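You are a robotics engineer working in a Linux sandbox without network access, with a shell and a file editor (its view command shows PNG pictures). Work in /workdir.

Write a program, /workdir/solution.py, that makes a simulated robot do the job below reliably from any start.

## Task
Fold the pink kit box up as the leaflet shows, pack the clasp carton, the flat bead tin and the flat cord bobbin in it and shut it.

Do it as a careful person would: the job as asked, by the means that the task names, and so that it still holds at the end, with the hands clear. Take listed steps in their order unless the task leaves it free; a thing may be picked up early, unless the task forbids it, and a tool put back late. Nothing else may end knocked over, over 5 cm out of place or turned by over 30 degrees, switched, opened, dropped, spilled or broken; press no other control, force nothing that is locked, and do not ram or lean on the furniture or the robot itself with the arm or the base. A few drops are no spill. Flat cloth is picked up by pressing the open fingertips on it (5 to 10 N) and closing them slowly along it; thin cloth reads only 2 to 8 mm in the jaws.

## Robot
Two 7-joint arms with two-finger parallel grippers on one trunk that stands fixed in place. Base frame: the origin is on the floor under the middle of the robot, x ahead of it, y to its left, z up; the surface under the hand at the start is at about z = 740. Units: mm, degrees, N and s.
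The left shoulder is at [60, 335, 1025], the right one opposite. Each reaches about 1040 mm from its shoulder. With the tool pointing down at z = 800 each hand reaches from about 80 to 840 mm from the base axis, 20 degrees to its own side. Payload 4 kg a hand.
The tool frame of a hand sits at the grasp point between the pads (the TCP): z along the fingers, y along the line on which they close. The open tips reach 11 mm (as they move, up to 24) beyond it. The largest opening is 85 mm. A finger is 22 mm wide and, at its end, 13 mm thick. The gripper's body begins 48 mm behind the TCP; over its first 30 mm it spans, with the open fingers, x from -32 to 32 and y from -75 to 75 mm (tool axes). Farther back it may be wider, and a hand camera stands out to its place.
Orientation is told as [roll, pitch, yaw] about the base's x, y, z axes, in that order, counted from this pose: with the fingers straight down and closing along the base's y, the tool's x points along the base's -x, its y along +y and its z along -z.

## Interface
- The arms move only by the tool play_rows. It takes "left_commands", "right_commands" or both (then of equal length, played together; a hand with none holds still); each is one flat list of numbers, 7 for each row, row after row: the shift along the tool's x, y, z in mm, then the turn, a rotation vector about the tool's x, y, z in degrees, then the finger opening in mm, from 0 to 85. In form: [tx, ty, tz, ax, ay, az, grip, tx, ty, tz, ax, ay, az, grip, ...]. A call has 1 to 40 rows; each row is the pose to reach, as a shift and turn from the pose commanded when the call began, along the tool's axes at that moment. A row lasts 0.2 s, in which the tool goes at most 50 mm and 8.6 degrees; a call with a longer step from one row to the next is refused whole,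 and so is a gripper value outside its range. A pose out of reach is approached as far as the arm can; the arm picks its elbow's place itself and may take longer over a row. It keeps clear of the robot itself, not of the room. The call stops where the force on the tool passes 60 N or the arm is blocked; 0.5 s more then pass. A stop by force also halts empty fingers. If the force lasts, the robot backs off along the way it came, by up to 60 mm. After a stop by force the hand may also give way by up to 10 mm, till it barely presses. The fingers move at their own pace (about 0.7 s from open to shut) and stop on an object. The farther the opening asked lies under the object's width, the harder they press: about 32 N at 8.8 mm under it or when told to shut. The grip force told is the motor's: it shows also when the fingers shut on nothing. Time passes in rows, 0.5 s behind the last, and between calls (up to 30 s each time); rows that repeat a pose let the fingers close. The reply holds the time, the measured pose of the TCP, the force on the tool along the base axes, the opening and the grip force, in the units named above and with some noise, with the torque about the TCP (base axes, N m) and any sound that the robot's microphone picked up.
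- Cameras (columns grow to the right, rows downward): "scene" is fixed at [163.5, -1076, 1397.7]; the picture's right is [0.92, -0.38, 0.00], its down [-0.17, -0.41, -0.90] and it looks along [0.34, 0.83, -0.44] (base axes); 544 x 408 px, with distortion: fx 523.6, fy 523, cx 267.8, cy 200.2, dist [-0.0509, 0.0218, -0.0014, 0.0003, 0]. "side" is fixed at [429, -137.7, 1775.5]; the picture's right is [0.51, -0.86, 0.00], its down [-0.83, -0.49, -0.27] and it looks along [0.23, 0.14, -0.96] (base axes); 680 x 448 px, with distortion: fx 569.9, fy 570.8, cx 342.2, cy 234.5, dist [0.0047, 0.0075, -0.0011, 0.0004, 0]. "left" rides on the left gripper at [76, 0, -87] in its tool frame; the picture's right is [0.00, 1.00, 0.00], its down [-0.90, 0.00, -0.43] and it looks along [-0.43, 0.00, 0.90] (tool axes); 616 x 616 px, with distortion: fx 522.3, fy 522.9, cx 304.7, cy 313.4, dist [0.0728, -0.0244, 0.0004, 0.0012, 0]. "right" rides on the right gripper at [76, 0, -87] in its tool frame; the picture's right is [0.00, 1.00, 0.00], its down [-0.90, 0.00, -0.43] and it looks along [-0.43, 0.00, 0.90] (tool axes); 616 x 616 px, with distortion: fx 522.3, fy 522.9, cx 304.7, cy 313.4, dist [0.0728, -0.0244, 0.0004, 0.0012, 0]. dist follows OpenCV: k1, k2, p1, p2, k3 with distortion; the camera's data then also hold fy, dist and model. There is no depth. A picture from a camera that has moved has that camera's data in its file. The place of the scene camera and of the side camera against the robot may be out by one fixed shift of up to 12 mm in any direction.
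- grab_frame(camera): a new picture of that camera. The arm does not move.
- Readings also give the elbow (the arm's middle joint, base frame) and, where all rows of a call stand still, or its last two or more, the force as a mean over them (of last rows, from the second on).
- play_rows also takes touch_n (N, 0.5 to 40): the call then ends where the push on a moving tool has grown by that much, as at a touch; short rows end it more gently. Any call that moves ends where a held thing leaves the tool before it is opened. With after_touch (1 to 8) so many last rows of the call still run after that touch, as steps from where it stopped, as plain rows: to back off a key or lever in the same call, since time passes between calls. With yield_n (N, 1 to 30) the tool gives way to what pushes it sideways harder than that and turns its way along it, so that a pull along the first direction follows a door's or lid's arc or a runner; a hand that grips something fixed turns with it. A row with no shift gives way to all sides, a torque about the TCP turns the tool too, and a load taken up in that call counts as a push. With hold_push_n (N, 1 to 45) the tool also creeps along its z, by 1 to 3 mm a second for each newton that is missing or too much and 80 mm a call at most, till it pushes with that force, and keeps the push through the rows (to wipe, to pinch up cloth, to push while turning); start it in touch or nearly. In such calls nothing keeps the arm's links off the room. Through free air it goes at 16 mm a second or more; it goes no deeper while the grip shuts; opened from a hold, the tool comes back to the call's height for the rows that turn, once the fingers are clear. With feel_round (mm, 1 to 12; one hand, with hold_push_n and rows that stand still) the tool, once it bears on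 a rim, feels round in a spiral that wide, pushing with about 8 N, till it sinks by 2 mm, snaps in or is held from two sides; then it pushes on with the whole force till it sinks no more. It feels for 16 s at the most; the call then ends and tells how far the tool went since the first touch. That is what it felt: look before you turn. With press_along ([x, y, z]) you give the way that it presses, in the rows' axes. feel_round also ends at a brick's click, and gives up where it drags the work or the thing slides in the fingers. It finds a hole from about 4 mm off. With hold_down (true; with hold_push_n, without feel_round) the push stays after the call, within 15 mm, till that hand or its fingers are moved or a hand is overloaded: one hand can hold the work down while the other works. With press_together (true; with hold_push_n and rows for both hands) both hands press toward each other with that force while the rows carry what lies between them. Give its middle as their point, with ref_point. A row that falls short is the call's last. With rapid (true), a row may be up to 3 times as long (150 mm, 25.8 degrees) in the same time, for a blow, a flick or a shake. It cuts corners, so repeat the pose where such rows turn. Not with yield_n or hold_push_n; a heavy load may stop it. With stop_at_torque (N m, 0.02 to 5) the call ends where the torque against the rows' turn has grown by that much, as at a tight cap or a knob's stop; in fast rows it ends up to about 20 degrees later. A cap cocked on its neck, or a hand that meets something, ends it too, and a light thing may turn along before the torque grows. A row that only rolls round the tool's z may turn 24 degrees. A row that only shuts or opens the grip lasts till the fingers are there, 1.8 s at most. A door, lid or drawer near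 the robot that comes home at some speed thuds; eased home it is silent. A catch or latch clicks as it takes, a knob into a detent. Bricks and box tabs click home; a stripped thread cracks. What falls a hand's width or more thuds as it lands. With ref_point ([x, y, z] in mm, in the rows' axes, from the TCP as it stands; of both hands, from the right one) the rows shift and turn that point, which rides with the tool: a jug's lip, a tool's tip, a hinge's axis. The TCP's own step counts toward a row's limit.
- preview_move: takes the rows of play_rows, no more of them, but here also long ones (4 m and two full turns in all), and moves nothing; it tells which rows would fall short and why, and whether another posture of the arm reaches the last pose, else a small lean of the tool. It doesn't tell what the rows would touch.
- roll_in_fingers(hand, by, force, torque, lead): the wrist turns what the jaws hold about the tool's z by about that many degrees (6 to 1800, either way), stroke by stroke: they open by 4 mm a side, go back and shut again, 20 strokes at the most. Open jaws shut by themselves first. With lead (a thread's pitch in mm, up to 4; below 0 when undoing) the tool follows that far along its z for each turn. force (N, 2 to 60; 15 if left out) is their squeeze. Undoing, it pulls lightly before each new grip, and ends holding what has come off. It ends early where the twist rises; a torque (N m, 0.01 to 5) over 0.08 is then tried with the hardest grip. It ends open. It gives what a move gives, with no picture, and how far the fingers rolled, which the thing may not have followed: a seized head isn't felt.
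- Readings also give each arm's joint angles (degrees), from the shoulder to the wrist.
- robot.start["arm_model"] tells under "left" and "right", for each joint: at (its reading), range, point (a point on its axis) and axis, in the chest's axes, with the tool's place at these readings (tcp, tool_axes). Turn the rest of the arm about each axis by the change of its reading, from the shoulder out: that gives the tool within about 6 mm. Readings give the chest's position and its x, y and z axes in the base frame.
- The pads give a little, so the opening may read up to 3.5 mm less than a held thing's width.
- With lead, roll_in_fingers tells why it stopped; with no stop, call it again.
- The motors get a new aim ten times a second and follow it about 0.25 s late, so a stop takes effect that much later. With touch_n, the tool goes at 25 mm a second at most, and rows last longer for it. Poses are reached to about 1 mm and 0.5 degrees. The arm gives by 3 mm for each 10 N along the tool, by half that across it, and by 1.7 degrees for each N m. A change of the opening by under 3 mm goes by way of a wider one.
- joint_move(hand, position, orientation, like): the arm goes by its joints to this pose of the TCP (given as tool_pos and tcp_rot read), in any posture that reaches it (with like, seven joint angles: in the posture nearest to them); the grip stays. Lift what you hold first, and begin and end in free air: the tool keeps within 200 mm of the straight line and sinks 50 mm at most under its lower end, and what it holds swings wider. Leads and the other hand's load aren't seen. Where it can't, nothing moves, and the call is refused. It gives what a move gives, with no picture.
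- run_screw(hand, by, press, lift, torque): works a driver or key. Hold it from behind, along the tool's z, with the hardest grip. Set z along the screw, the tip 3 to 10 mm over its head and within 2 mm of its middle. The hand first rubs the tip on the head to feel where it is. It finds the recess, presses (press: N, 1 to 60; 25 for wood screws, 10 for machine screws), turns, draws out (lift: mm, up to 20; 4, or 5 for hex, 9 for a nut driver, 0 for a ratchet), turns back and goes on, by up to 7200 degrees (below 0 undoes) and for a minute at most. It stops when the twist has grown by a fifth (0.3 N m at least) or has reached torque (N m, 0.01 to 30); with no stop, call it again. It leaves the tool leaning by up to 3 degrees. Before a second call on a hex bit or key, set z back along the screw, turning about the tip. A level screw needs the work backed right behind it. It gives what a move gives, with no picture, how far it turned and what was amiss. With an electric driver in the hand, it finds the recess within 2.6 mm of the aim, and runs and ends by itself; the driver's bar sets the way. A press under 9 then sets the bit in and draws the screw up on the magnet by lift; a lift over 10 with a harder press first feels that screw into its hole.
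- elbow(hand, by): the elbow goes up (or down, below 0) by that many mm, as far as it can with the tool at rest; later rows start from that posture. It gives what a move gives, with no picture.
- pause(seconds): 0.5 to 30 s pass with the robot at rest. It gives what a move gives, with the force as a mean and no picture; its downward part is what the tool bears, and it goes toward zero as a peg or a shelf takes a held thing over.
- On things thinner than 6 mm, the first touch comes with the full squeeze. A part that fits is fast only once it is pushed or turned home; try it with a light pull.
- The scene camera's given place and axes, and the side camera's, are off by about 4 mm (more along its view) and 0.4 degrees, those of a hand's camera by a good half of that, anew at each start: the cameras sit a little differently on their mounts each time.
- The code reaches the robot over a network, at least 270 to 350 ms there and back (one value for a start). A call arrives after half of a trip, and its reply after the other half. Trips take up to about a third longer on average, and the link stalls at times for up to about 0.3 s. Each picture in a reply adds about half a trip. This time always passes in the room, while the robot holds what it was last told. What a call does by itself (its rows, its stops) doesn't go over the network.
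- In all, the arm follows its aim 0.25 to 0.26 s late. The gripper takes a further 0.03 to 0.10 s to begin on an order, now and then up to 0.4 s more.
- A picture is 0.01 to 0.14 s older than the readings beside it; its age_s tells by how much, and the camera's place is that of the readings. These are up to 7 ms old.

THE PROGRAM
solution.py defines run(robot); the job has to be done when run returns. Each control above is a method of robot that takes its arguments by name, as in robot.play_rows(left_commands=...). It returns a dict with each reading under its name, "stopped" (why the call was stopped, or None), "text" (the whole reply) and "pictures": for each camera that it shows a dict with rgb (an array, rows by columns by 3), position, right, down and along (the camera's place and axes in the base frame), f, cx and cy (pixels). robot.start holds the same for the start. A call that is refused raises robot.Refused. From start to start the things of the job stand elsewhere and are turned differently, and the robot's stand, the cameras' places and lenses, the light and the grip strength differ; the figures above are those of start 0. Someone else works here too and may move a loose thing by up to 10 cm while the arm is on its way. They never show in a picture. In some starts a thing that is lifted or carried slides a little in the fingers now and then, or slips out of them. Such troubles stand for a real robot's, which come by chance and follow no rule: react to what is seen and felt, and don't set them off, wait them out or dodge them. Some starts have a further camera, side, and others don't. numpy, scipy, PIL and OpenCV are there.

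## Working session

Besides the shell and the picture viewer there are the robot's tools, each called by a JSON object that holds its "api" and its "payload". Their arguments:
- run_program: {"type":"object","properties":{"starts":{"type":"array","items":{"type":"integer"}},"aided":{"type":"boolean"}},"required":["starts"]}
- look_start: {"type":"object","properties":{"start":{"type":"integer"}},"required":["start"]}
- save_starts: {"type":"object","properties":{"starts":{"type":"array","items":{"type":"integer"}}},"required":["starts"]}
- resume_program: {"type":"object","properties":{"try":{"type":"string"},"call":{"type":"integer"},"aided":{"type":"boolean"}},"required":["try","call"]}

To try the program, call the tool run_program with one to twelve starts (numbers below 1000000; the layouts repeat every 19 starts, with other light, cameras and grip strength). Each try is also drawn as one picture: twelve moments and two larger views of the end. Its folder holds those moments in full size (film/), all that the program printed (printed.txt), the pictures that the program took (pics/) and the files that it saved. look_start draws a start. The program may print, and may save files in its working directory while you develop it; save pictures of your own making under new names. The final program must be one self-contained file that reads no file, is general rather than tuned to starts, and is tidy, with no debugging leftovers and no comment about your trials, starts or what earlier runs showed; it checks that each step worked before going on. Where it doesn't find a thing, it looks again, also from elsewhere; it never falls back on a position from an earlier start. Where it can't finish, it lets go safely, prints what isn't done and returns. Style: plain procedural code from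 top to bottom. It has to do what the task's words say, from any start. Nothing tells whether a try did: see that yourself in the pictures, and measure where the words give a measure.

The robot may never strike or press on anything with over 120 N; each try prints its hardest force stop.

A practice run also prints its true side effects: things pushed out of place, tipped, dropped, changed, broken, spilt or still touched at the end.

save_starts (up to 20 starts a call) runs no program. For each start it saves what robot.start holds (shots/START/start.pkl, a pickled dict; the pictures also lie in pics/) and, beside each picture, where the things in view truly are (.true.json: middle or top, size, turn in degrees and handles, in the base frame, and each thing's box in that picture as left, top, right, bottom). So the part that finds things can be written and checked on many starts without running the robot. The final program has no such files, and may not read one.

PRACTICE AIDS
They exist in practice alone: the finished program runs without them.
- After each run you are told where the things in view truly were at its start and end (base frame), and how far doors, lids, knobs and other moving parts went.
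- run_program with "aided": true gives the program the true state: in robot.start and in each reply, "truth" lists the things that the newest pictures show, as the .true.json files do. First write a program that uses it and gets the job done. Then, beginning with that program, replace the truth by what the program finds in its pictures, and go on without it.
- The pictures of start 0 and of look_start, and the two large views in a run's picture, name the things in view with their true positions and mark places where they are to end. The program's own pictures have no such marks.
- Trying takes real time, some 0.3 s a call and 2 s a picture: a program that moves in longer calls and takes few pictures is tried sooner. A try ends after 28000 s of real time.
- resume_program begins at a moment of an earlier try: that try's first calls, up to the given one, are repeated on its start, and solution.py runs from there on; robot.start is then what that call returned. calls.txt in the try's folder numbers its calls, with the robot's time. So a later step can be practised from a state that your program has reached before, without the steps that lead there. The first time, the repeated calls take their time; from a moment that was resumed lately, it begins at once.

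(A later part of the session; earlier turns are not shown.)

View /workdir/pics/scenes.png

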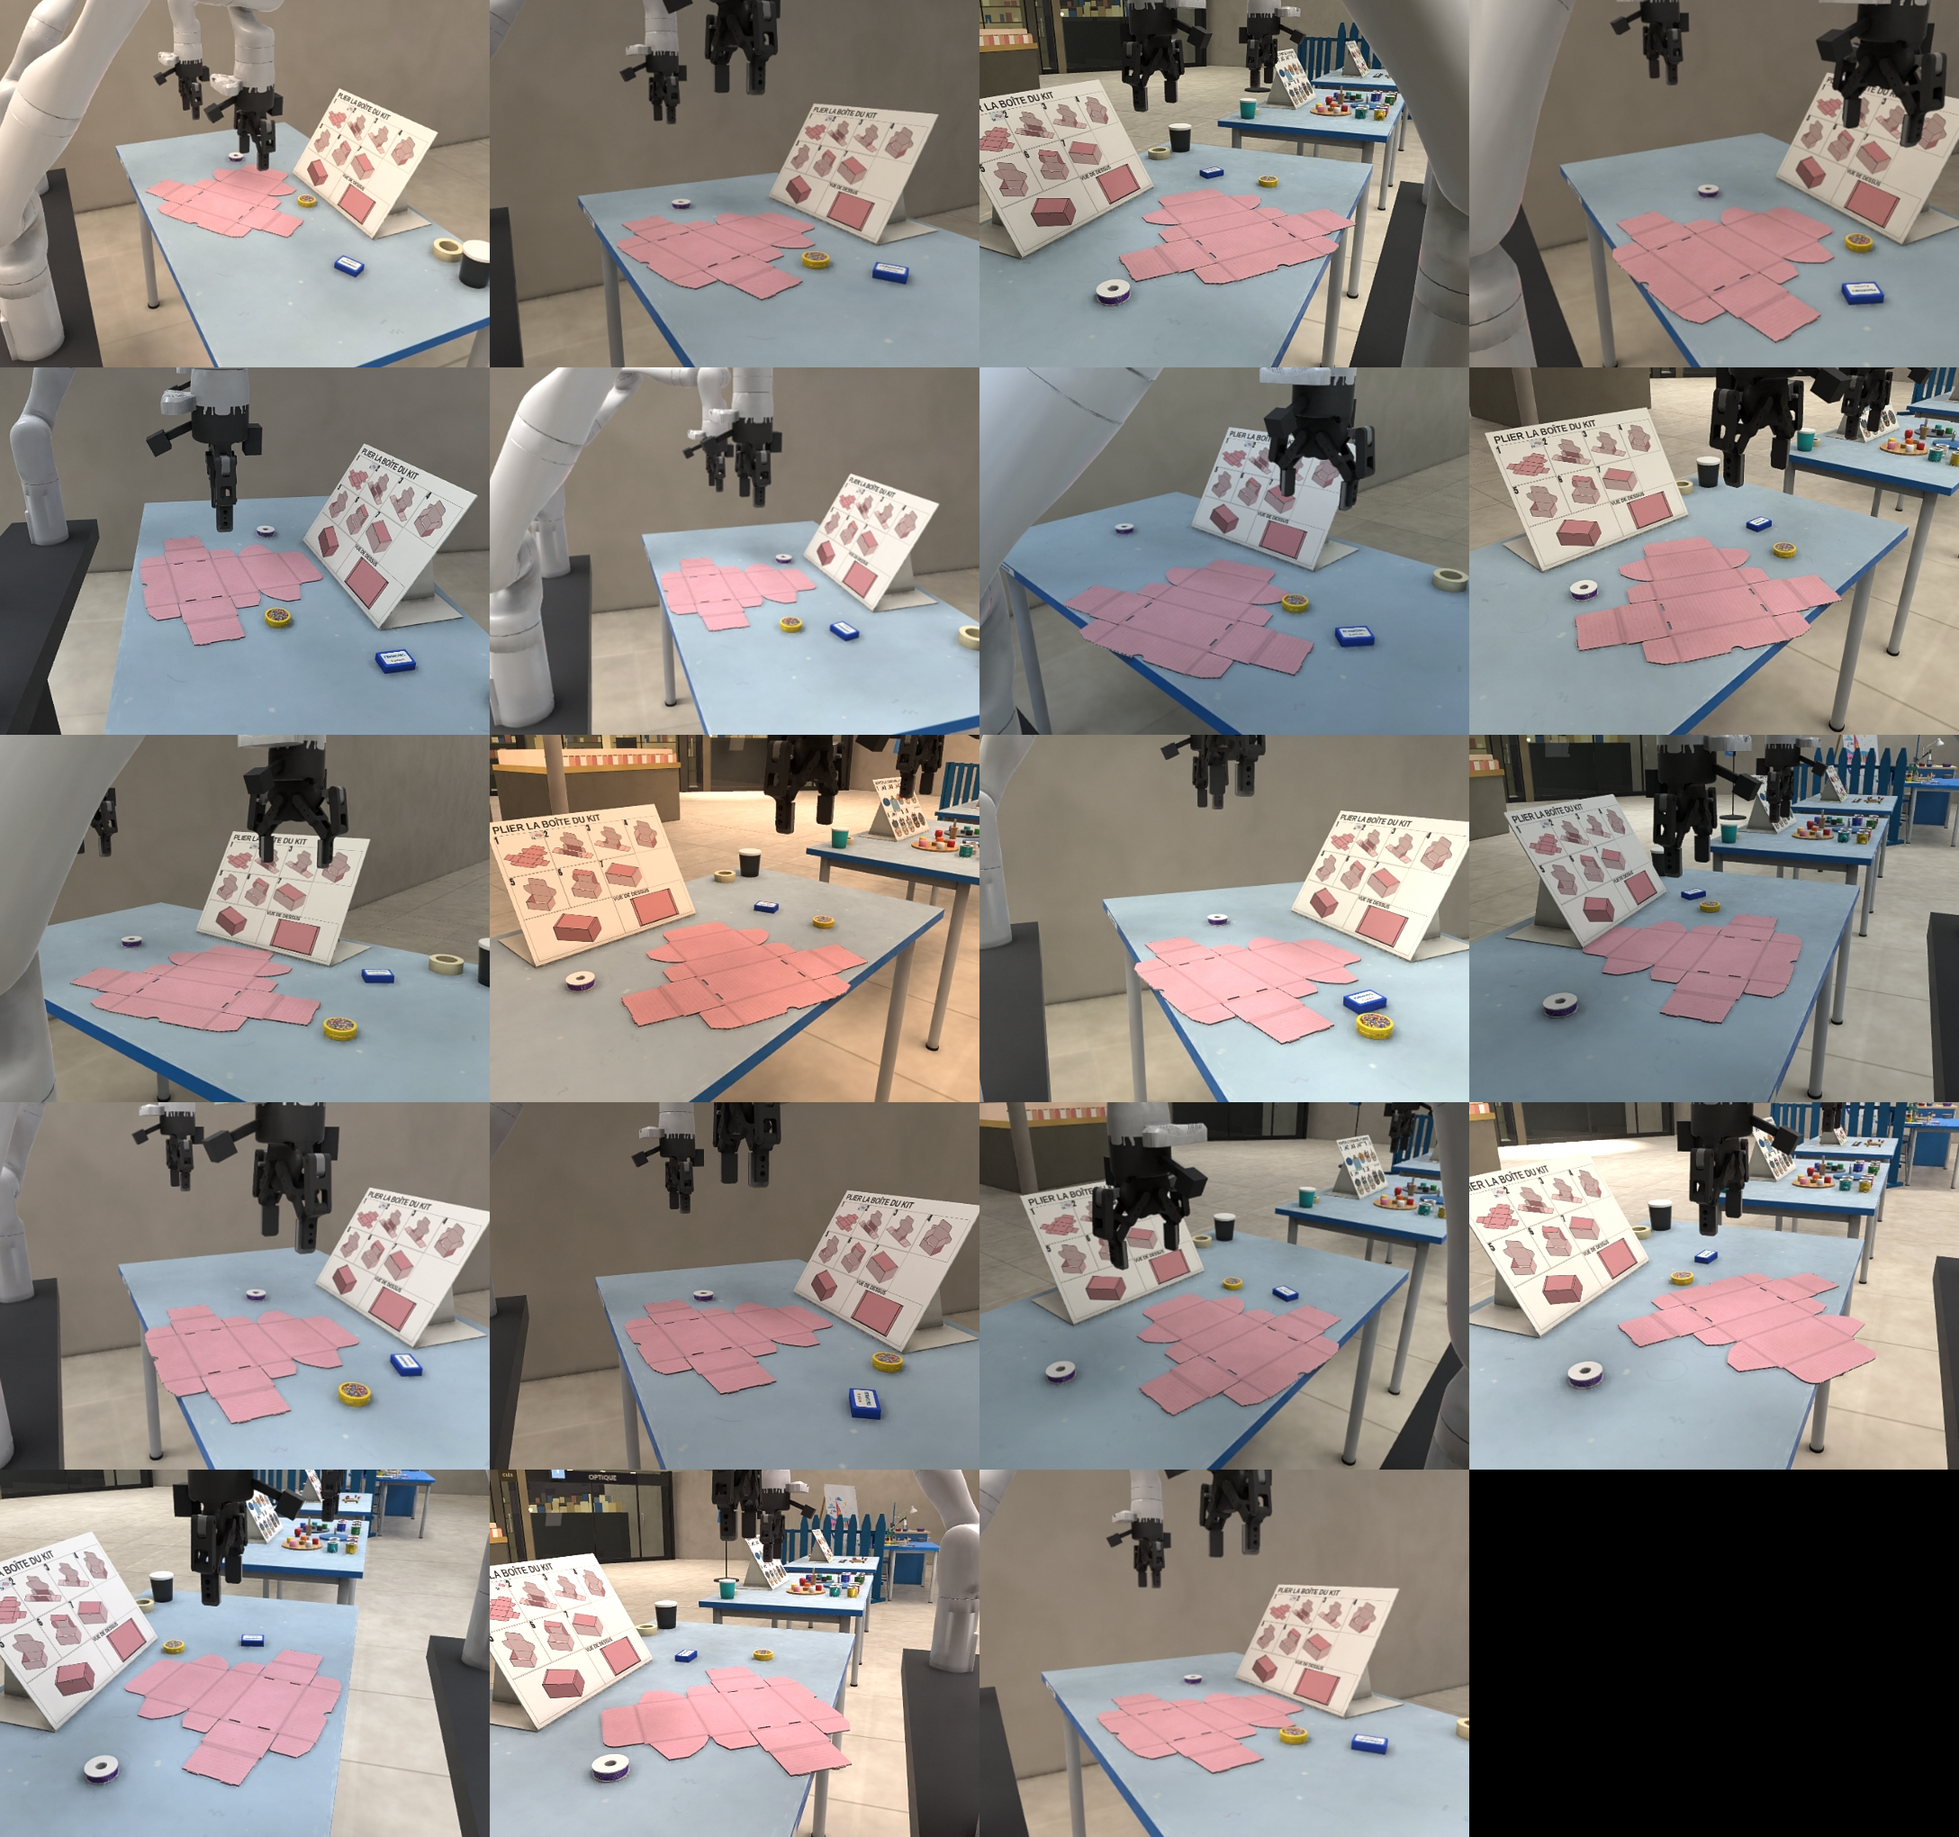

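```bash
cd /workdir; python3 -c "
from PIL import Image
import glob
W=Image.new('RGB',(500*4,330*5))
for s in range(19):
    W.paste(Image.open(f'shots/{s}/pics/000_side.png').resize((500,330)),(500*(s%4),330*(s//4)))
W.save('pics/sides.png')
"; python3 - <<'E'
import json,glob,numpy as np
np.set_printoptions(precision=1,suppress=True)
acc={}
for s in range(19):
    T={}
    for f in glob.glob(f'/workdir/shots/{s}/pics/*.true.json'):
        for t in json.load(open(f))['things']: T[t['name']]=t
    b=T['pink kit box'];a=np.radians(b['yaw']);c=np.array(b['centre'])
    R=np.array([[np.cos(a),np.sin(a),0],[-np.sin(a),np.cos(a),0],[0,0,1]])
    for n,t in T.items():
        if 'pivot' in t:
            acc.setdefault(n,[]).append(np.r_[R@(t['centre']-c),R@(t['pivot']-c),R@t['axis'],R@(t['handles'][0]-c) if 'handles' in t else [0,0,0]])
for n in sorted(acc): 
    m=np.mean(acc[n],0);print(n[13:].ljust(18),len(acc[n]),'c',m[:3],'piv',m[3:6],'ax',m[6:9],'h',m[9:], np.std(acc[n],0).max().round(1))
E
```

```text
back wall          14 c [ 0.2 88.8  0. ] piv [ 0.2 54.1  0. ] ax [1. 0. 0.] h [0. 0. 0.] 0.5
front wall         6 c [  0.  -87.8   0. ] piv [ -0.2 -53.9   0. ] ax [-1. -0.  0.] h [0. 0. 0.] 0.6
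left back ear      16 c [-113.9   87.2    0. ] piv [-89.8  89.3   0. ] ax [-0.  1.  0.] h [-131.9   83.2    0. ] 0.8
left front ear     16 c [-113.7  -87.1    0. ] piv [-89.7 -89.2   0. ] ax [-0.  1.  0.] h [-131.9  -83.2    0. ] 0.6
left inner wall    18 c [-203.1    0.3    0. ] piv [-168.9    0.1    0. ] ax [-0.  1.  0.] h [-229.3    0.3    0. ] 1.1
left lid wing      16 c [-107.3  175.2    0. ] piv [-82.  173.8   0. ] ax [-0.  1.  0.] h [-133.9  185.2    0. ] 0.9
left outer wall    19 c [-127.9    0.1    0. ] piv [-93.1   0.2   0. ] ax [-0.  1.  0.] h [0. 0. 0.] 0.6
left wall top      19 c [-165.9    0.1    0. ] piv [-162.3    0.2    0. ] ax [-0.  1.  0.] h [0. 0. 0.] 0.8
lid                9 c [  0.4 175.5   0. ] piv [  0.3 123.    0. ] ax [ 1. -0.  0.] h [0. 0. 0.] 0.7
right back ear     10 c [114.   87.1   0. ] piv [90.  89.4  0. ] ax [ 0. -1.  0.] h [132.1  83.3   0.1] 0.6
right front ear    12 c [114. -87.   0.] piv [ 90.  -89.1   0. ] ax [ 0. -1.  0.] h [132.  -83.2   0. ] 0.7
right inner wall   16 c [203.1   0.2   0.1] piv [169.1   0.1   0.1] ax [ 0. -1.  0.] h [229.6   0.2   0.1] 1.0
right lid wing     4 c [108.1 175.1   0. ] piv [ 82.4 173.8   0. ] ax [-0. -1.  0.] h [134.2 184.8   0. ] 0.6
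right outer wall   13 c [128.1   0.2   0.1] piv [93.4  0.4  0. ] ax [ 0. -1.  0.] h [0. 0. 0.] 0.5
right wall top     16 c [165.8   0.1   0.1] piv [162.5   0.1   0.1] ax [ 0. -1.  0.] h [0. 0. 0.] 0.9
tuck flap          3 c [  1.  258.8   0. ] piv [  0.7 227.8   0. ] ax [ 1. -0.  0.] h [  1.5 282.    0. ] 0.4
```

View /workdir/pics/sides.png

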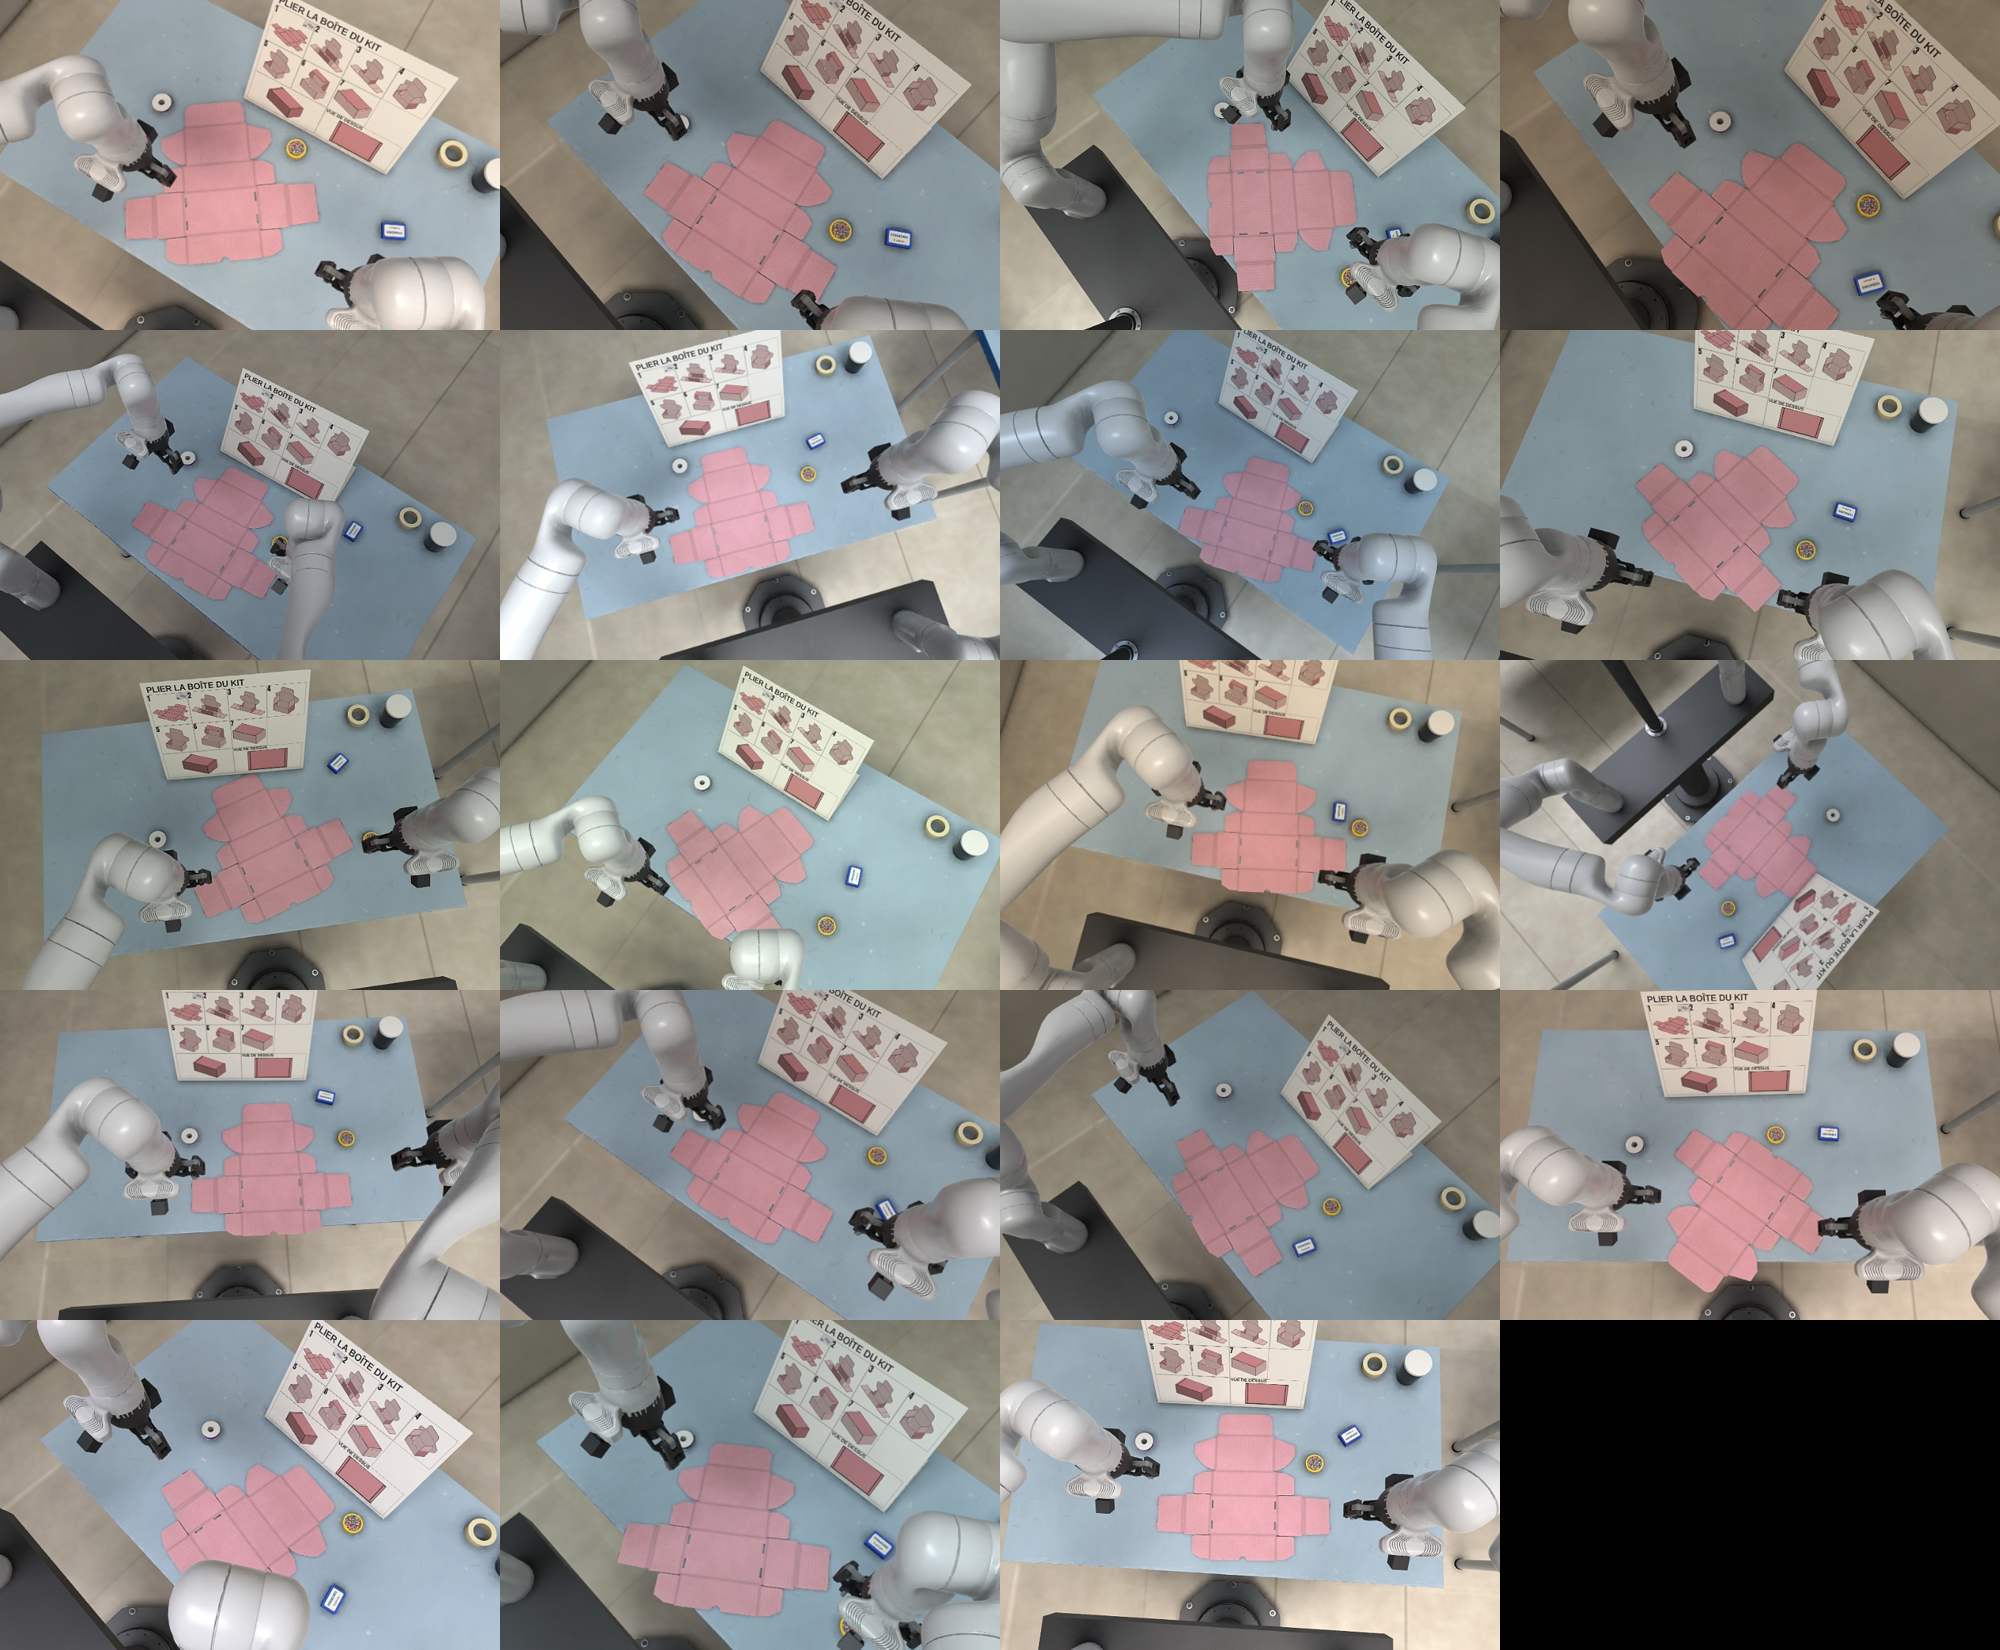

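```bash
mkdir -p /workdir/dev; cd /workdir; cat > dev/lib.py <<'E'
import numpy as np, cv2, time, json
from scipy.spatial.transform import Rotation as Rot
from PIL import Image
np.set_printoptions(precision=1, suppress=True, linewidth=200)
R0 = np.diag([-1.0, 1.0, -1.0])
S = {}
def unit(v):
    v = np.asarray(v, float); return v / np.linalg.norm(v)
def rpy(r): return Rot.from_euler('xyz', r, degrees=True).as_matrix() @ R0
def to_rpy(R): return Rot.from_matrix(R @ R0.T).as_euler('xyz', degrees=True)
def rot(axis, deg): return Rot.from_rotvec(unit(axis) * np.radians(deg)).as_matrix()
def note(r):
    S['last'] = r
    for h in ('left', 'right'):
        if h + '_tool_pos' in r:
            S['pos', h] = np.array(r[h + '_tool_pos'], float)
            S['rot', h] = rpy(r[h + '_tcp_rot'])
    if r.get('truth'):
        t = r['truth']
        t = t['things'] if isinstance(t, dict) else t
        for x in t: S['truth'][x['name']] = x
    return r
def begin(robot):
    S['robot'] = robot; S['truth'] = {}; S['n'] = 0
    note(robot.start)
    for h in ('left', 'right'):
        S['cmd', h] = (S['pos', h].copy(), S['rot', h].copy(), min(85.0, max(0.0, robot.start[h + '_grip_width'])))
def expand(h, pts, v, w):
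    p, R, g = S['cmd', h]; out = []
    for q in pts:
        p2 = np.asarray(q[0], float) if q[0] is not None else p
        R2 = q[1] if q[1] is not None else R
        g2 = q[2] if q[2] is not None else g
        rv = Rot.from_matrix(R.T @ R2).as_rotvec()
        n = int(max(1, np.ceil(np.linalg.norm(p2 - p) / v), np.ceil(np.degrees(np.linalg.norm(rv)) / w)))
        if len(q) > 3: n = max(n, q[3])
        for i in range(1, n + 1):
            out.append((p + (p2 - p) * i / n, R @ Rot.from_rotvec(rv * i / n).as_matrix(), g2))
        p, R, g = p2, R2, g2
    return out
def move(left=None, right=None, v=40, w=8, **kw):
    rows = {h: expand(h, pts, v, w) for h, pts in (('left', left), ('right', right)) if pts is not None}
    n = max(len(x) for x in rows.values())
    for h in rows: rows[h] += [rows[h][-1]] * (n - len(rows[h]))
    for a in range(0, n, 40):
        args = {}
        for h in rows:
            p0, Rc, _ = S['cmd', h]; flat = []
            for p, R, g in rows[h][a:a + 40]:
                flat += list(Rc.T @ (p - p0)) + list(Rot.from_matrix(Rc.T @ R).as_rotvec(degrees=True)) + [g]
            args[h + '_commands'] = [round(float(x), 3) for x in flat]
        r = note(S['robot'].play_rows(**args, **kw))
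        for h in rows:
            S['cmd', h] = rows[h][a:a + 40][-1]
            if r['stopped']: S['cmd', h] = (S['pos', h].copy(), S['rot', h].copy(), S['cmd', h][2])
        if r['stopped']:
            print('STOP', r['stopped']); break
    return r
def grab(c):
    r = note(S['robot'].grab_frame(camera=c)); return r['pictures'][c]
def show(r):
    print('t', r['time'], *[f"| {h[0]} {np.array(r[h+'_tool_pos'])} {np.array(r[h+'_tcp_rot'])} F{np.array(r[h+'_ft_force'])} g{r[h+'_grip_width']}" for h in ('left','right')])
E
cat > dev/e1.py <<'E'
def run(robot):
    begin(robot)
    t0=time.time()
    r=move(right=[([560,-130,1080],rpy([0,-30,0]),85)],left=[([450,300,1050],None,85)])
    print(r['text']); print(r.keys(), list(r['pictures'])); print(time.time()-t0)
    grab('right')
    for y in (-150,-30):
      for x,z in ((790,990),(740,890)):
        r=move(right=[([x,y,z],rpy([0,-28,0]),85)]); show(r)
        grab('right')
    r=move(right=[([790,80,990],rpy([0,-28,0]),85)]); show(r); grab('right')
    r=move(right=[([740,80,890],rpy([0,-28,0]),85)]); show(r); grab('right')
    r=move(right=[([600,60,1130],rpy([0,25,0]),85)]); show(r); r=robot.grab_frame(camera='right'); print(r['text']); print(r.get('truth'))
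    print(time.time()-t0)
E
cat dev/lib.py dev/e1.py > solution.py
```

```text
(no output)
```

{"api": "run_program", "payload": {"starts": [0], "aided": true}}

```text
start 0: the program ran to its end; ended at 23 s after 16 calls; force stops 0; side effects: none; picture: runs/002_start0/film.png
truly, at the start (base frame, mm): pink kit box middle [551.0, 30.0, 741.0], turned -54.0 degrees; clasp carton middle [720.0, -357.0, 748.0], turned 116.0 degrees; pink kit box inside top [554.0, 33.0, 743.0], turned -54.0 degrees; flat bead tin middle [783.0, -52.0, 748.0], turned 27.0 degrees; flat cord bobbin middle [714.0, 315.0, 748.0], turned 113.0 degrees; pink kit box left back ear middle [555.0, 174.0, 741.0], turned to 0.0 degrees (shut 90.0, open 0.0); pink kit box left outer wall middle [476.0, 134.0, 741.0], turned to -0.0 degrees (shut 90.0, open 0.0); pink kit box left wall top middle [454.0, 165.0, 741.0], turned to 0.0 degrees (shut 90.0, open 0.0); pink kit box left inner wall middle [432.0, 195.0, 741.0], turned to 0.0 degrees (shut 90.0, open 0.0); pink kit box left lid wing middle [630.0, 220.0, 741.0], turned to 0.0 degrees (shut 90.0, open 0.0); pink kit box back wall middle [623.0, 82.0, 741.0], turned to -0.0 degrees (shut 90.0, open 0.0); pink kit box left front ear middle [414.0, 72.0, 741.0], turned to -0.0 degrees (shut 90.0, open 0.0); pink kit box lid middle [693.0, 133.0, 741.0], turned to -0.0 degrees (shut 90.0, open 0.0); pink kit box front wall middle [480.0, -21.0, 741.0], turned to 0.0 degrees (shut 90.0, open 0.0); pink kit box right front ear middle [547.0, -113.0, 741.0], turned to -0.0 degrees (shut 90.0, open 0.0); pink kit box tuck flap middle [761.0, 182.0, 741.0], turned to -0.0 degrees (shut 90.0, open 0.0)
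truly, at the end (base frame, mm): pink kit box middle [551.0, 30.0, 741.0], turned -54.0 degrees; clasp carton middle [720.0, -357.0, 748.0], turned 116.0 degrees; pink kit box inside top [554.0, 33.0, 743.0], turned -54.0 degrees; flat bead tin middle [783.0, -52.0, 748.0], turned 27.0 degrees; flat cord bobbin middle [714.0, 315.0, 748.0], turned 113.0 degrees; pink kit box back wall middle [623.0, 82.0, 741.0], turned to -0.0 degrees (shut 90.0, open 0.0); pink kit box right back ear middle [688.0, -11.0, 741.0], turned to 0.0 degrees (shut 90.0, open 0.0); pink kit box lid middle [693.0, 133.0, 741.0], turned to -0.0 degrees (shut 90.0, open 0.0); pink kit box right lid wing middle [756.0, 46.0, 741.0], turned to 0.0 degrees (shut 90.0, open 0.0); pink kit box right outer wall middle [626.0, -73.0, 741.0], turned to -0.0 degrees (shut 90.0, open 0.0); pink kit box tuck flap middle [761.0, 182.0, 741.0], turned to -0.0 degrees (shut 90.0, open 0.0); pink kit box right wall top middle [648.0, -104.0, 741.0], turned to 0.0 degrees (shut 90.0, open 0.0); pink kit box left lid wing middle [630.0, 220.0, 741.0], turned to 0.0 degrees (shut 90.0, open 0.0); pink kit box left back ear middle [555.0, 174.0, 741.0], turned to 0.0 degrees (shut 90.0, open 0.0); pink kit box right inner wall middle [670.0, -134.0, 741.0], turned to 0.0 degrees (shut 90.0, open 0.0); pink kit box front wall middle [480.0, -21.0, 741.0], turned to 0.0 degrees (shut 90.0, open 0.0)
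truly, parts that move: pink kit box left back ear turns from 90 (shut) to 0 (open) degrees: 0 at the start, 0 to 0 on the way, 0 at the end; pink kit box left outer wall turns from 90 (shut) to 0 (open) degrees: -0 at the start, -0 to -0 on the way, -0 at the end; pink kit box left wall top turns from 90 (shut) to 0 (open) degrees: 0 at the start, 0 to 0 on the way, 0 at the end; pink kit box left inner wall turns from 90 (shut) to 0 (open) degrees: 0 at the start, 0 to 0 on the way, 0 at the end; pink kit box left lid wing turns from 90 (shut) to 0 (open) degrees: 0 at the start, 0 to 0 on the way, 0 at the end; pink kit box back wall turns from 90 (shut) to 0 (open) degrees: -0 at the start, -0 to -0 on the way, -0 at the end; pink kit box left front ear turns from 90 (shut) to 0 (open) degrees: -0 at the start, -0 to -0 on the way, -0 at the end; pink kit box lid turns from 90 (shut) to 0 (open) degrees: -0 at the start, -0 to -0 on the way, -0 at the end
7.0, 'tilt': 0, 'foot_top_z': [740.0, 756.0]}, {'name': 'flat cord bobbin', 'centre': [714.0, 315.0, 748.0], 'size': [50.0, 50.0, 16.0], 'yaw': 113.0, 'tilt': 0, 'foot_top_z': [740.0, 756.0]}, {'name': 'pink kit box back wall', 'centre': [623.0, 82.0, 741.0], 'moves': 'turns', 'axis': [0.59, -0.81, 0.0], 'pivot': [595.0, 62.0, 741.0], 'now': -0.0, 'shut_open': [90.0, 0.0]}, {'name': 'pink kit box right back ear', 'centre': [688.0, -11.0, 741.0], 'handles': [[696.0, -28.0, 741.0]], 'moves': 'turns', 'axis': [-0.81, -0.59, 0.0], 'pivot': [676.0, 10.0, 741.0], 'now': 0.0, 'shut_open': [90.0, 0.0]}, {'name': 'pink kit box lid', 'centre': [693.0, 133.0, 741.0], 'moves': 'turns', 'axis': [0.59, -0.81, 0.0], 'pivot': [651.0, 102.0, 741.0], 'now': -0.0, 'shut_open': [90.0, 0.0]}, {'name': 'pink kit box right lid wing', 'centre':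 [756.0, 46.0, 741.0], 'handles': [[780.0, 30.0, 741.0]], 'moves': 'turns', 'axis': [-0.81, -0.59, 0.0], 'pivot': [740.0, 66.0, 741.0], 'now': 0.0, 'shut_open': [90.0, 0.0]}, {'name': 'pink kit box right outer wall', 'centre': [626.0, -73.0, 741.0], 'moves': 'turns', 'axis': [-0.81, -0.59, 0.0], 'pivot': [606.0, -45.0, 741.0], 'now': -0.0, 'shut_open': [90.0, 0.0]}, {'name': 'pink kit box tuck flap', 'centre': [761.0, 182.0, 741.0], 'handles': [[780.0, 195.0, 741.0]], 'moves': 'turns', 'axis': [0.59, -0.81, 0.0], 'pivot': [736.0, 164.0, 741.0], 'now': -0.0, 'shut_open': [90.0, 0.0]}, {'name': 'pink kit box right wall top', 'centre': [648.0, -104.0, 741.0], 'moves': 'turns', 'axis': [-0.81, -0.59, 0.0], 'pivot': [646.0, -101.0, 741.0], 'now': 0.0, 'shut_open': [90.0, 0.0]}, {'name': 'pink kit box left lid wing', 'centre': [630.0, 220.0, 741.0], 'handles': [[623.0, 247.0, 741.0]], 'moves': 'turns', 'axis': [0.81, 0.59, 0.0], 'pivot': [644.0, 199.0, 741.0], 'now': 0.0, 'shut_open': [90.0, 0.0]}, {'name': 'pink kit box left back ear', 'centre': [555.0, 174.0, 741.0], 'handles': [[541.0, 186.0, 741.0]], 'moves': 'turns', 'axis': [0.81, 0.59, 0.0], 'pivot': [571.0, 155.0, 741.0], 'now': 0.0, 'shut_open': [90.0, 0.0]}, {'name': 'pink kit box right inner wall', 'centre': [670.0, -134.0, 741.0], 'handles': [[686.0, -156.0, 741.0]], 'moves': 'turns', 'axis': [-0.81, -0.59, 0.0], 'pivot': [650.0, -107.0, 741.0], 'now': 0.0, 'shut_open': [90.0, 0.0]}, {'name': 'pink kit box front wall', 'centre': [480.0, -21.0, 741.0], 'moves': 'turns', 'axis': [-0.59, 0.81, 0.0], 'pivot': [507.0, -1.0, 741.0], 'now': 0.0, 'shut_open': [90.0, 0.0]}]
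28.208800077438354
```

```bash
cd /workdir; ls -R runs/002_start0; cat runs/002_start0/calls.txt | cut -c1-200; cut -c1-400 runs/002_start0/printed.txt
```

```text
runs/002_start0:
calls.txt
film
film.png
pics
printed.txt
solution.py

runs/002_start0/film:
00_0s.png
01_0s.png
02_6s.png
03_6s.png
04_12s.png
05_12s.png
06_17s.png
07_17s.png
08_23s.png
09_23s.png
10_23s.png
11_23s.png

runs/002_start0/pics:
000_left.json
000_left.png
000_right.json
000_right.png
000_scene.json
000_scene.png
000_side.json
000_side.png
002_right.json
002_right.png
005_right.json
005_right.png
007_right.json
007_right.png
010_right.json
010_right.png
012_right.json
012_right.png
015_right.json
015_right.png
017_right.json
017_right.png
019_right.json
019_right.png
1 1.9 s play_rows
2 2.2 s grab_frame
3 5.4 s play_rows
4 5.8 s grab_frame
5 8.2 s play_rows
6 8.6 s grab_frame
7 11.4 s play_rows
8 11.7 s grab_frame
9 14.1 s play_rows
10 14.5 s grab_frame
11 17.1 s play_rows
12 17.4 s grab_frame
13 19.7 s play_rows
14 20.0 s grab_frame
15 22.3 s play_rows
16 22.7 s grab_frame
time: 1.9
left_tool_pos: [449.2, 299.8, 1050.0]
left_tcp_rot: [-0.1, -0.2, 0.0]
left_ft_force: [-0.5, 0.1, 0.2]
left_moment: [-0.03, 0.02, 0.01]
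left_grip_width: 84.9
left_gripper_force: 0.1
left_joint angles: [-31.0, 16.9, -46.6, 91.5, 12.4, 76.8, 162.9]
left_elbow: [156.5, 398.5, 1429.5]
right_tool_pos: [561.2, -129.8, 1079.7]
right_tcp_rot: [-0.1, -29.8, -0.1]
right_ft_force: [0.7, 0.1, -0.4]
right_moment: [0.0, 0.03, 0.0]
right_grip_width: 85.0
right_gripper_force: 0.0
right_joint angles: [-9.5, 22.0, -55.7, 90.9, 44.4, 59.1, 121.4]
right_elbow: [209.0, -364.1, 1417.4]
left joints allow a turn about the tool's z of: [60.0, -350.0]
right joints allow a turn about the tool's z of: [320.0, -70.0]
chest position: [0.1, 0.1, 1024.8]
chest axes: [[1.0, 0.0, 0.0], [0.0, 1.0, 0.0], [0.0, 0.0, 1.0]]
dict_keys(['stopped', 'text', 'time', 'left_tool_pos', 'left_tcp_rot', 'left_ft_force', 'left_moment', 'left_grip_width', 'left_gripper_force', 'left_joint angles', 'left_elbow', 'right_tool_pos', 'right_tcp_rot', 'right_ft_force', 'right_moment', 'right_grip_width', 'right_gripper_force', 'right_joint angles', 'right_elbow', "left joints allow a turn about the tool's z of", "right joints allow a 
1.2862699031829834
t 5.4 | l [ 449.8  299.9 1049.7] [0. 0. 0.] F[ 0.   0.3 -0.3] g84.9 | r [ 790.6 -150.1  990.9] [  0.  -28.1   0. ] F[-0.1 -0.3 -0.6] g85.0
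t 8.2 | l [ 449.8  299.9 1049.8] [0. 0. 0.] F[ 0.1 -0.1 -1.2] g84.9 | r [ 740.  -149.4  889.2] [  0. -28.   0.] F[-0.2  1.3  0.2] g85.0
t 11.4 | l [ 449.8  299.7 1049.8] [0. 0. 0.] F[ 0.6  0.2 -0.4] g84.9 | r [789.9 -31.  989.9] [ -0.1 -28.1   0. ] F[-0.6 -0.2 -0.5] g85.0
t 14.1 | l [ 449.7  299.7 1049.8] [0. 0. 0.] F[-0.7  0.1  0.4] g84.9 | r [740.5 -29.1 890.1] [  0. -28.   0.] F[-1.  -0.3  0.4] g85.0
t 17.1 | l [ 449.8  299.7 1049.7] [0. 0. 0.] F[-0.2 -1.2  0.5] g84.9 | r [783.5  65.7 977. ] [  0.1 -28.1   0. ] F[0.  0.1 0.6] g85.0
t 19.7 | l [ 449.7  299.7 1049.7] [0. 0. 0.] F[-0.3 -0.4  0.1] g84.9 | r [734.1  65.1 877.5] [  0.1 -28.3   0. ] F[-0.8  0.   0.4] g85.0
t 22.3 | l [ 449.7  299.8 1049.7] [0. 0. 0.] F[ 1.1  0.4 -0.5] g84.9 | r [679.   57.3 967.5] [ 0.4 -8.3  0. ] F[-0.8 -0.5 -0.3] g85.0
taken
[{'name': 'pink kit box', 'centre': [551.0, 30.0, 741.0], 'size': [186.0, 108.0, 3.0], 'yaw': -54.0, 'tilt': 0, 'foot_top_z': [740.0, 743.0]}, {'name': 'clasp carton', 'centre': [720.0, -357.0, 748.0], 'size': [56.0, 38.0, 16.0], 'yaw': 116.0, 'tilt': 0, 'foot_top_z': [740.0, 756.0]}, {'name': 'pink kit box inside', 'top': [554.0, 33.0, 743.0], 'size': [142.0, 81.0], 'yaw': -54.0}, {'name': 'flat 
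28.208800077438354
```

View /workdir/runs/002_start0/pics/002_right.png

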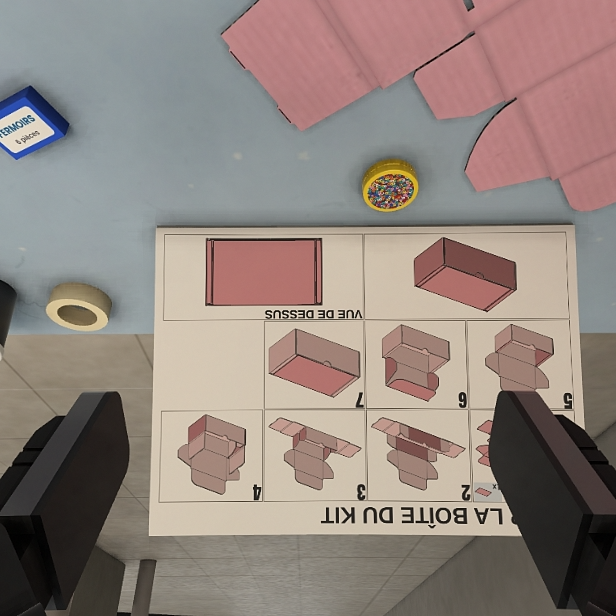

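```bash
cd /workdir; python3 -c "
from PIL import Image
W=Image.new('RGB',(616*3,616*2))
for i,n in enumerate(['015','010','005','017','012','007']):
    W.paste(Image.open(f'runs/002_start0/pics/{n}_right.png'),(616*(i%3),616*(i//3)))
W.save('pics/leaf.png')
"
```

```text
(no output)
```

View /workdir/pics/leaf.png

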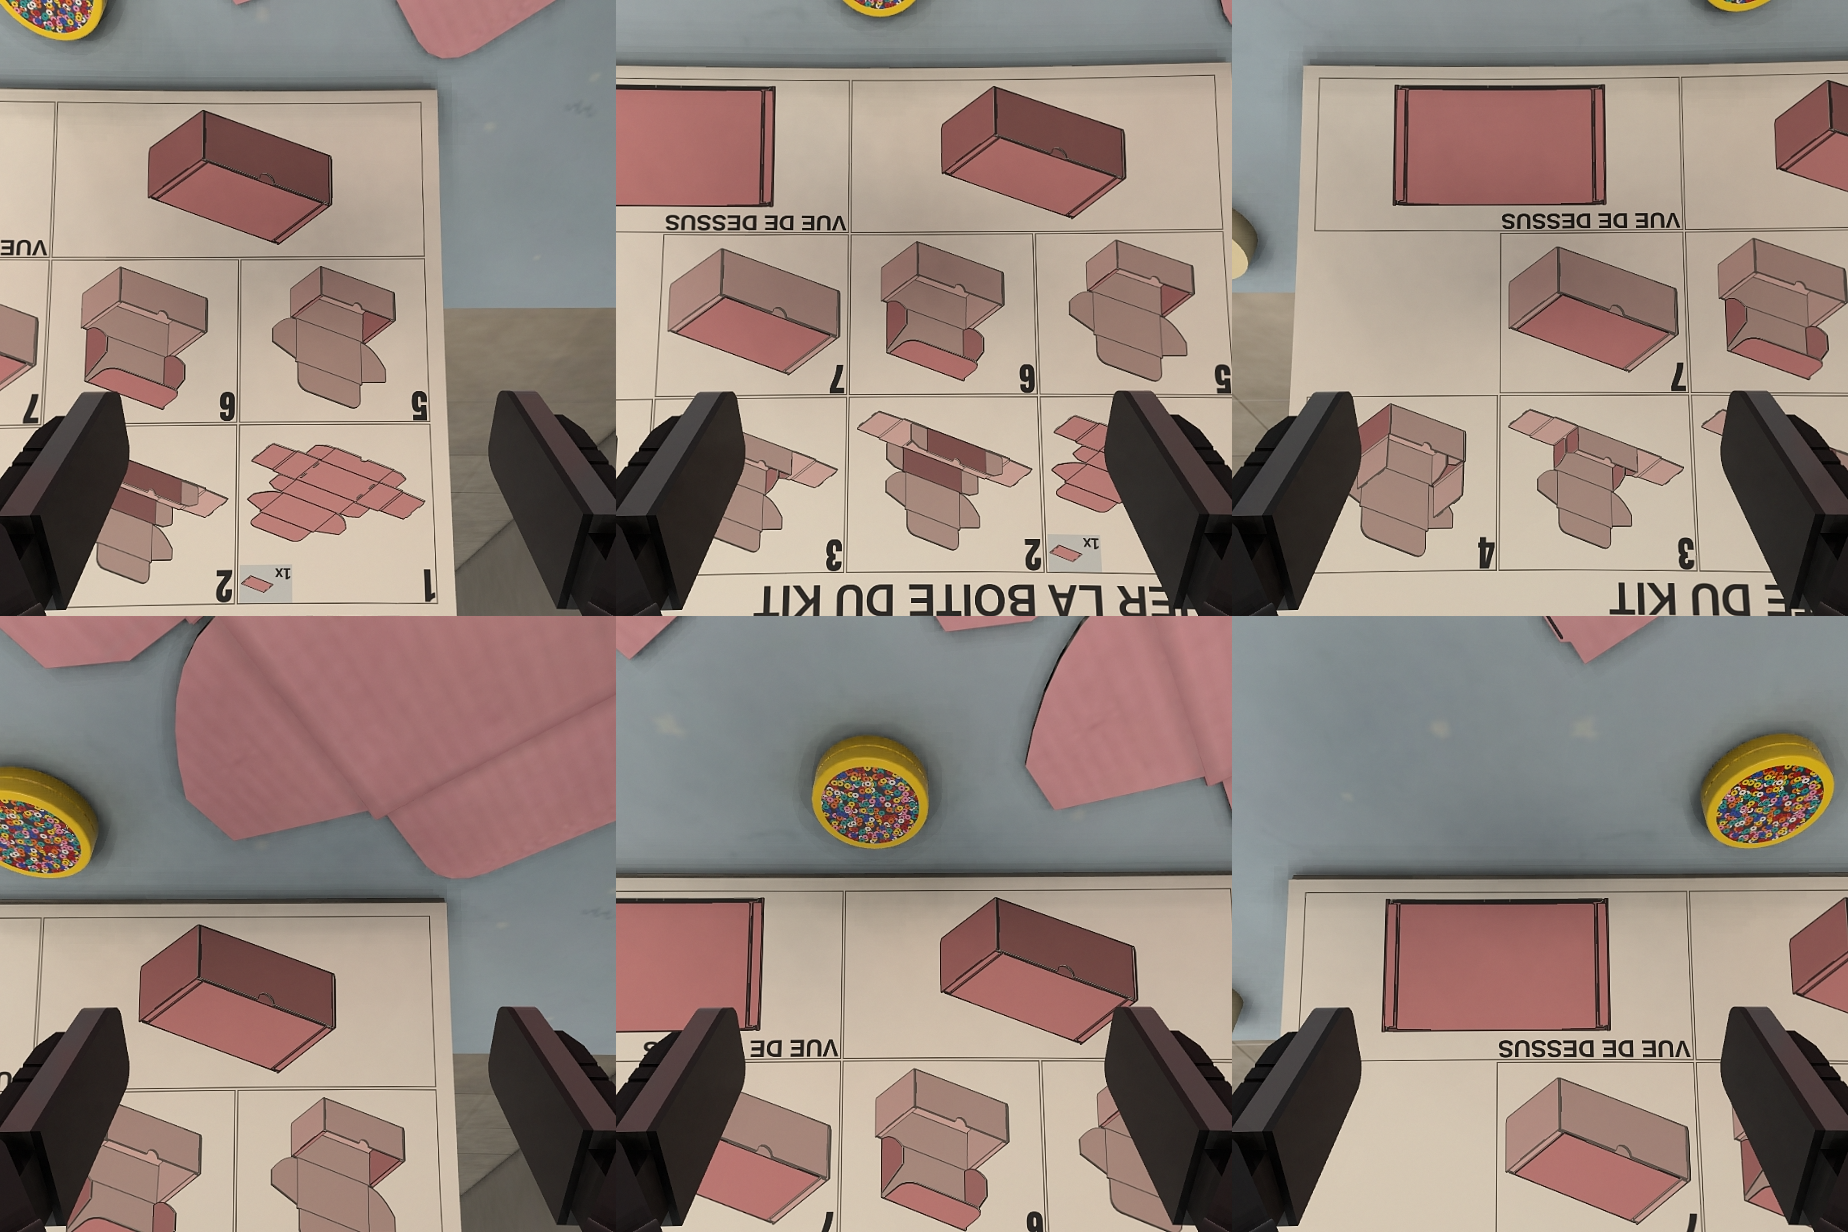

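```bash
cd /workdir; python3 -c "
from PIL import Image
P=lambda n:Image.open(f'runs/002_start0/pics/{n}_right.png')
items=[(P('015'),(240,425,440,605)),(P('010'),(228,398,428,578)),(P('005'),(265,398,465,578)),(P('005'),(75,398,275,578)),(P('015'),(235,255,435,435)),(P('015'),(50,255,250,435)),(P('010'),(40,225,240,405)),(P('015'),(140,90,340,270))]
W=Image.new('RGB',(500*4,450*2))
for i,(im,b) in enumerate(items):
    W.paste(im.crop(b).rotate(180).resize((500,450),Image.LANCZOS),(500*(i%4),450*(i//4)))
W.save('pics/leaf.png')
"
```

```text
(no output)
```

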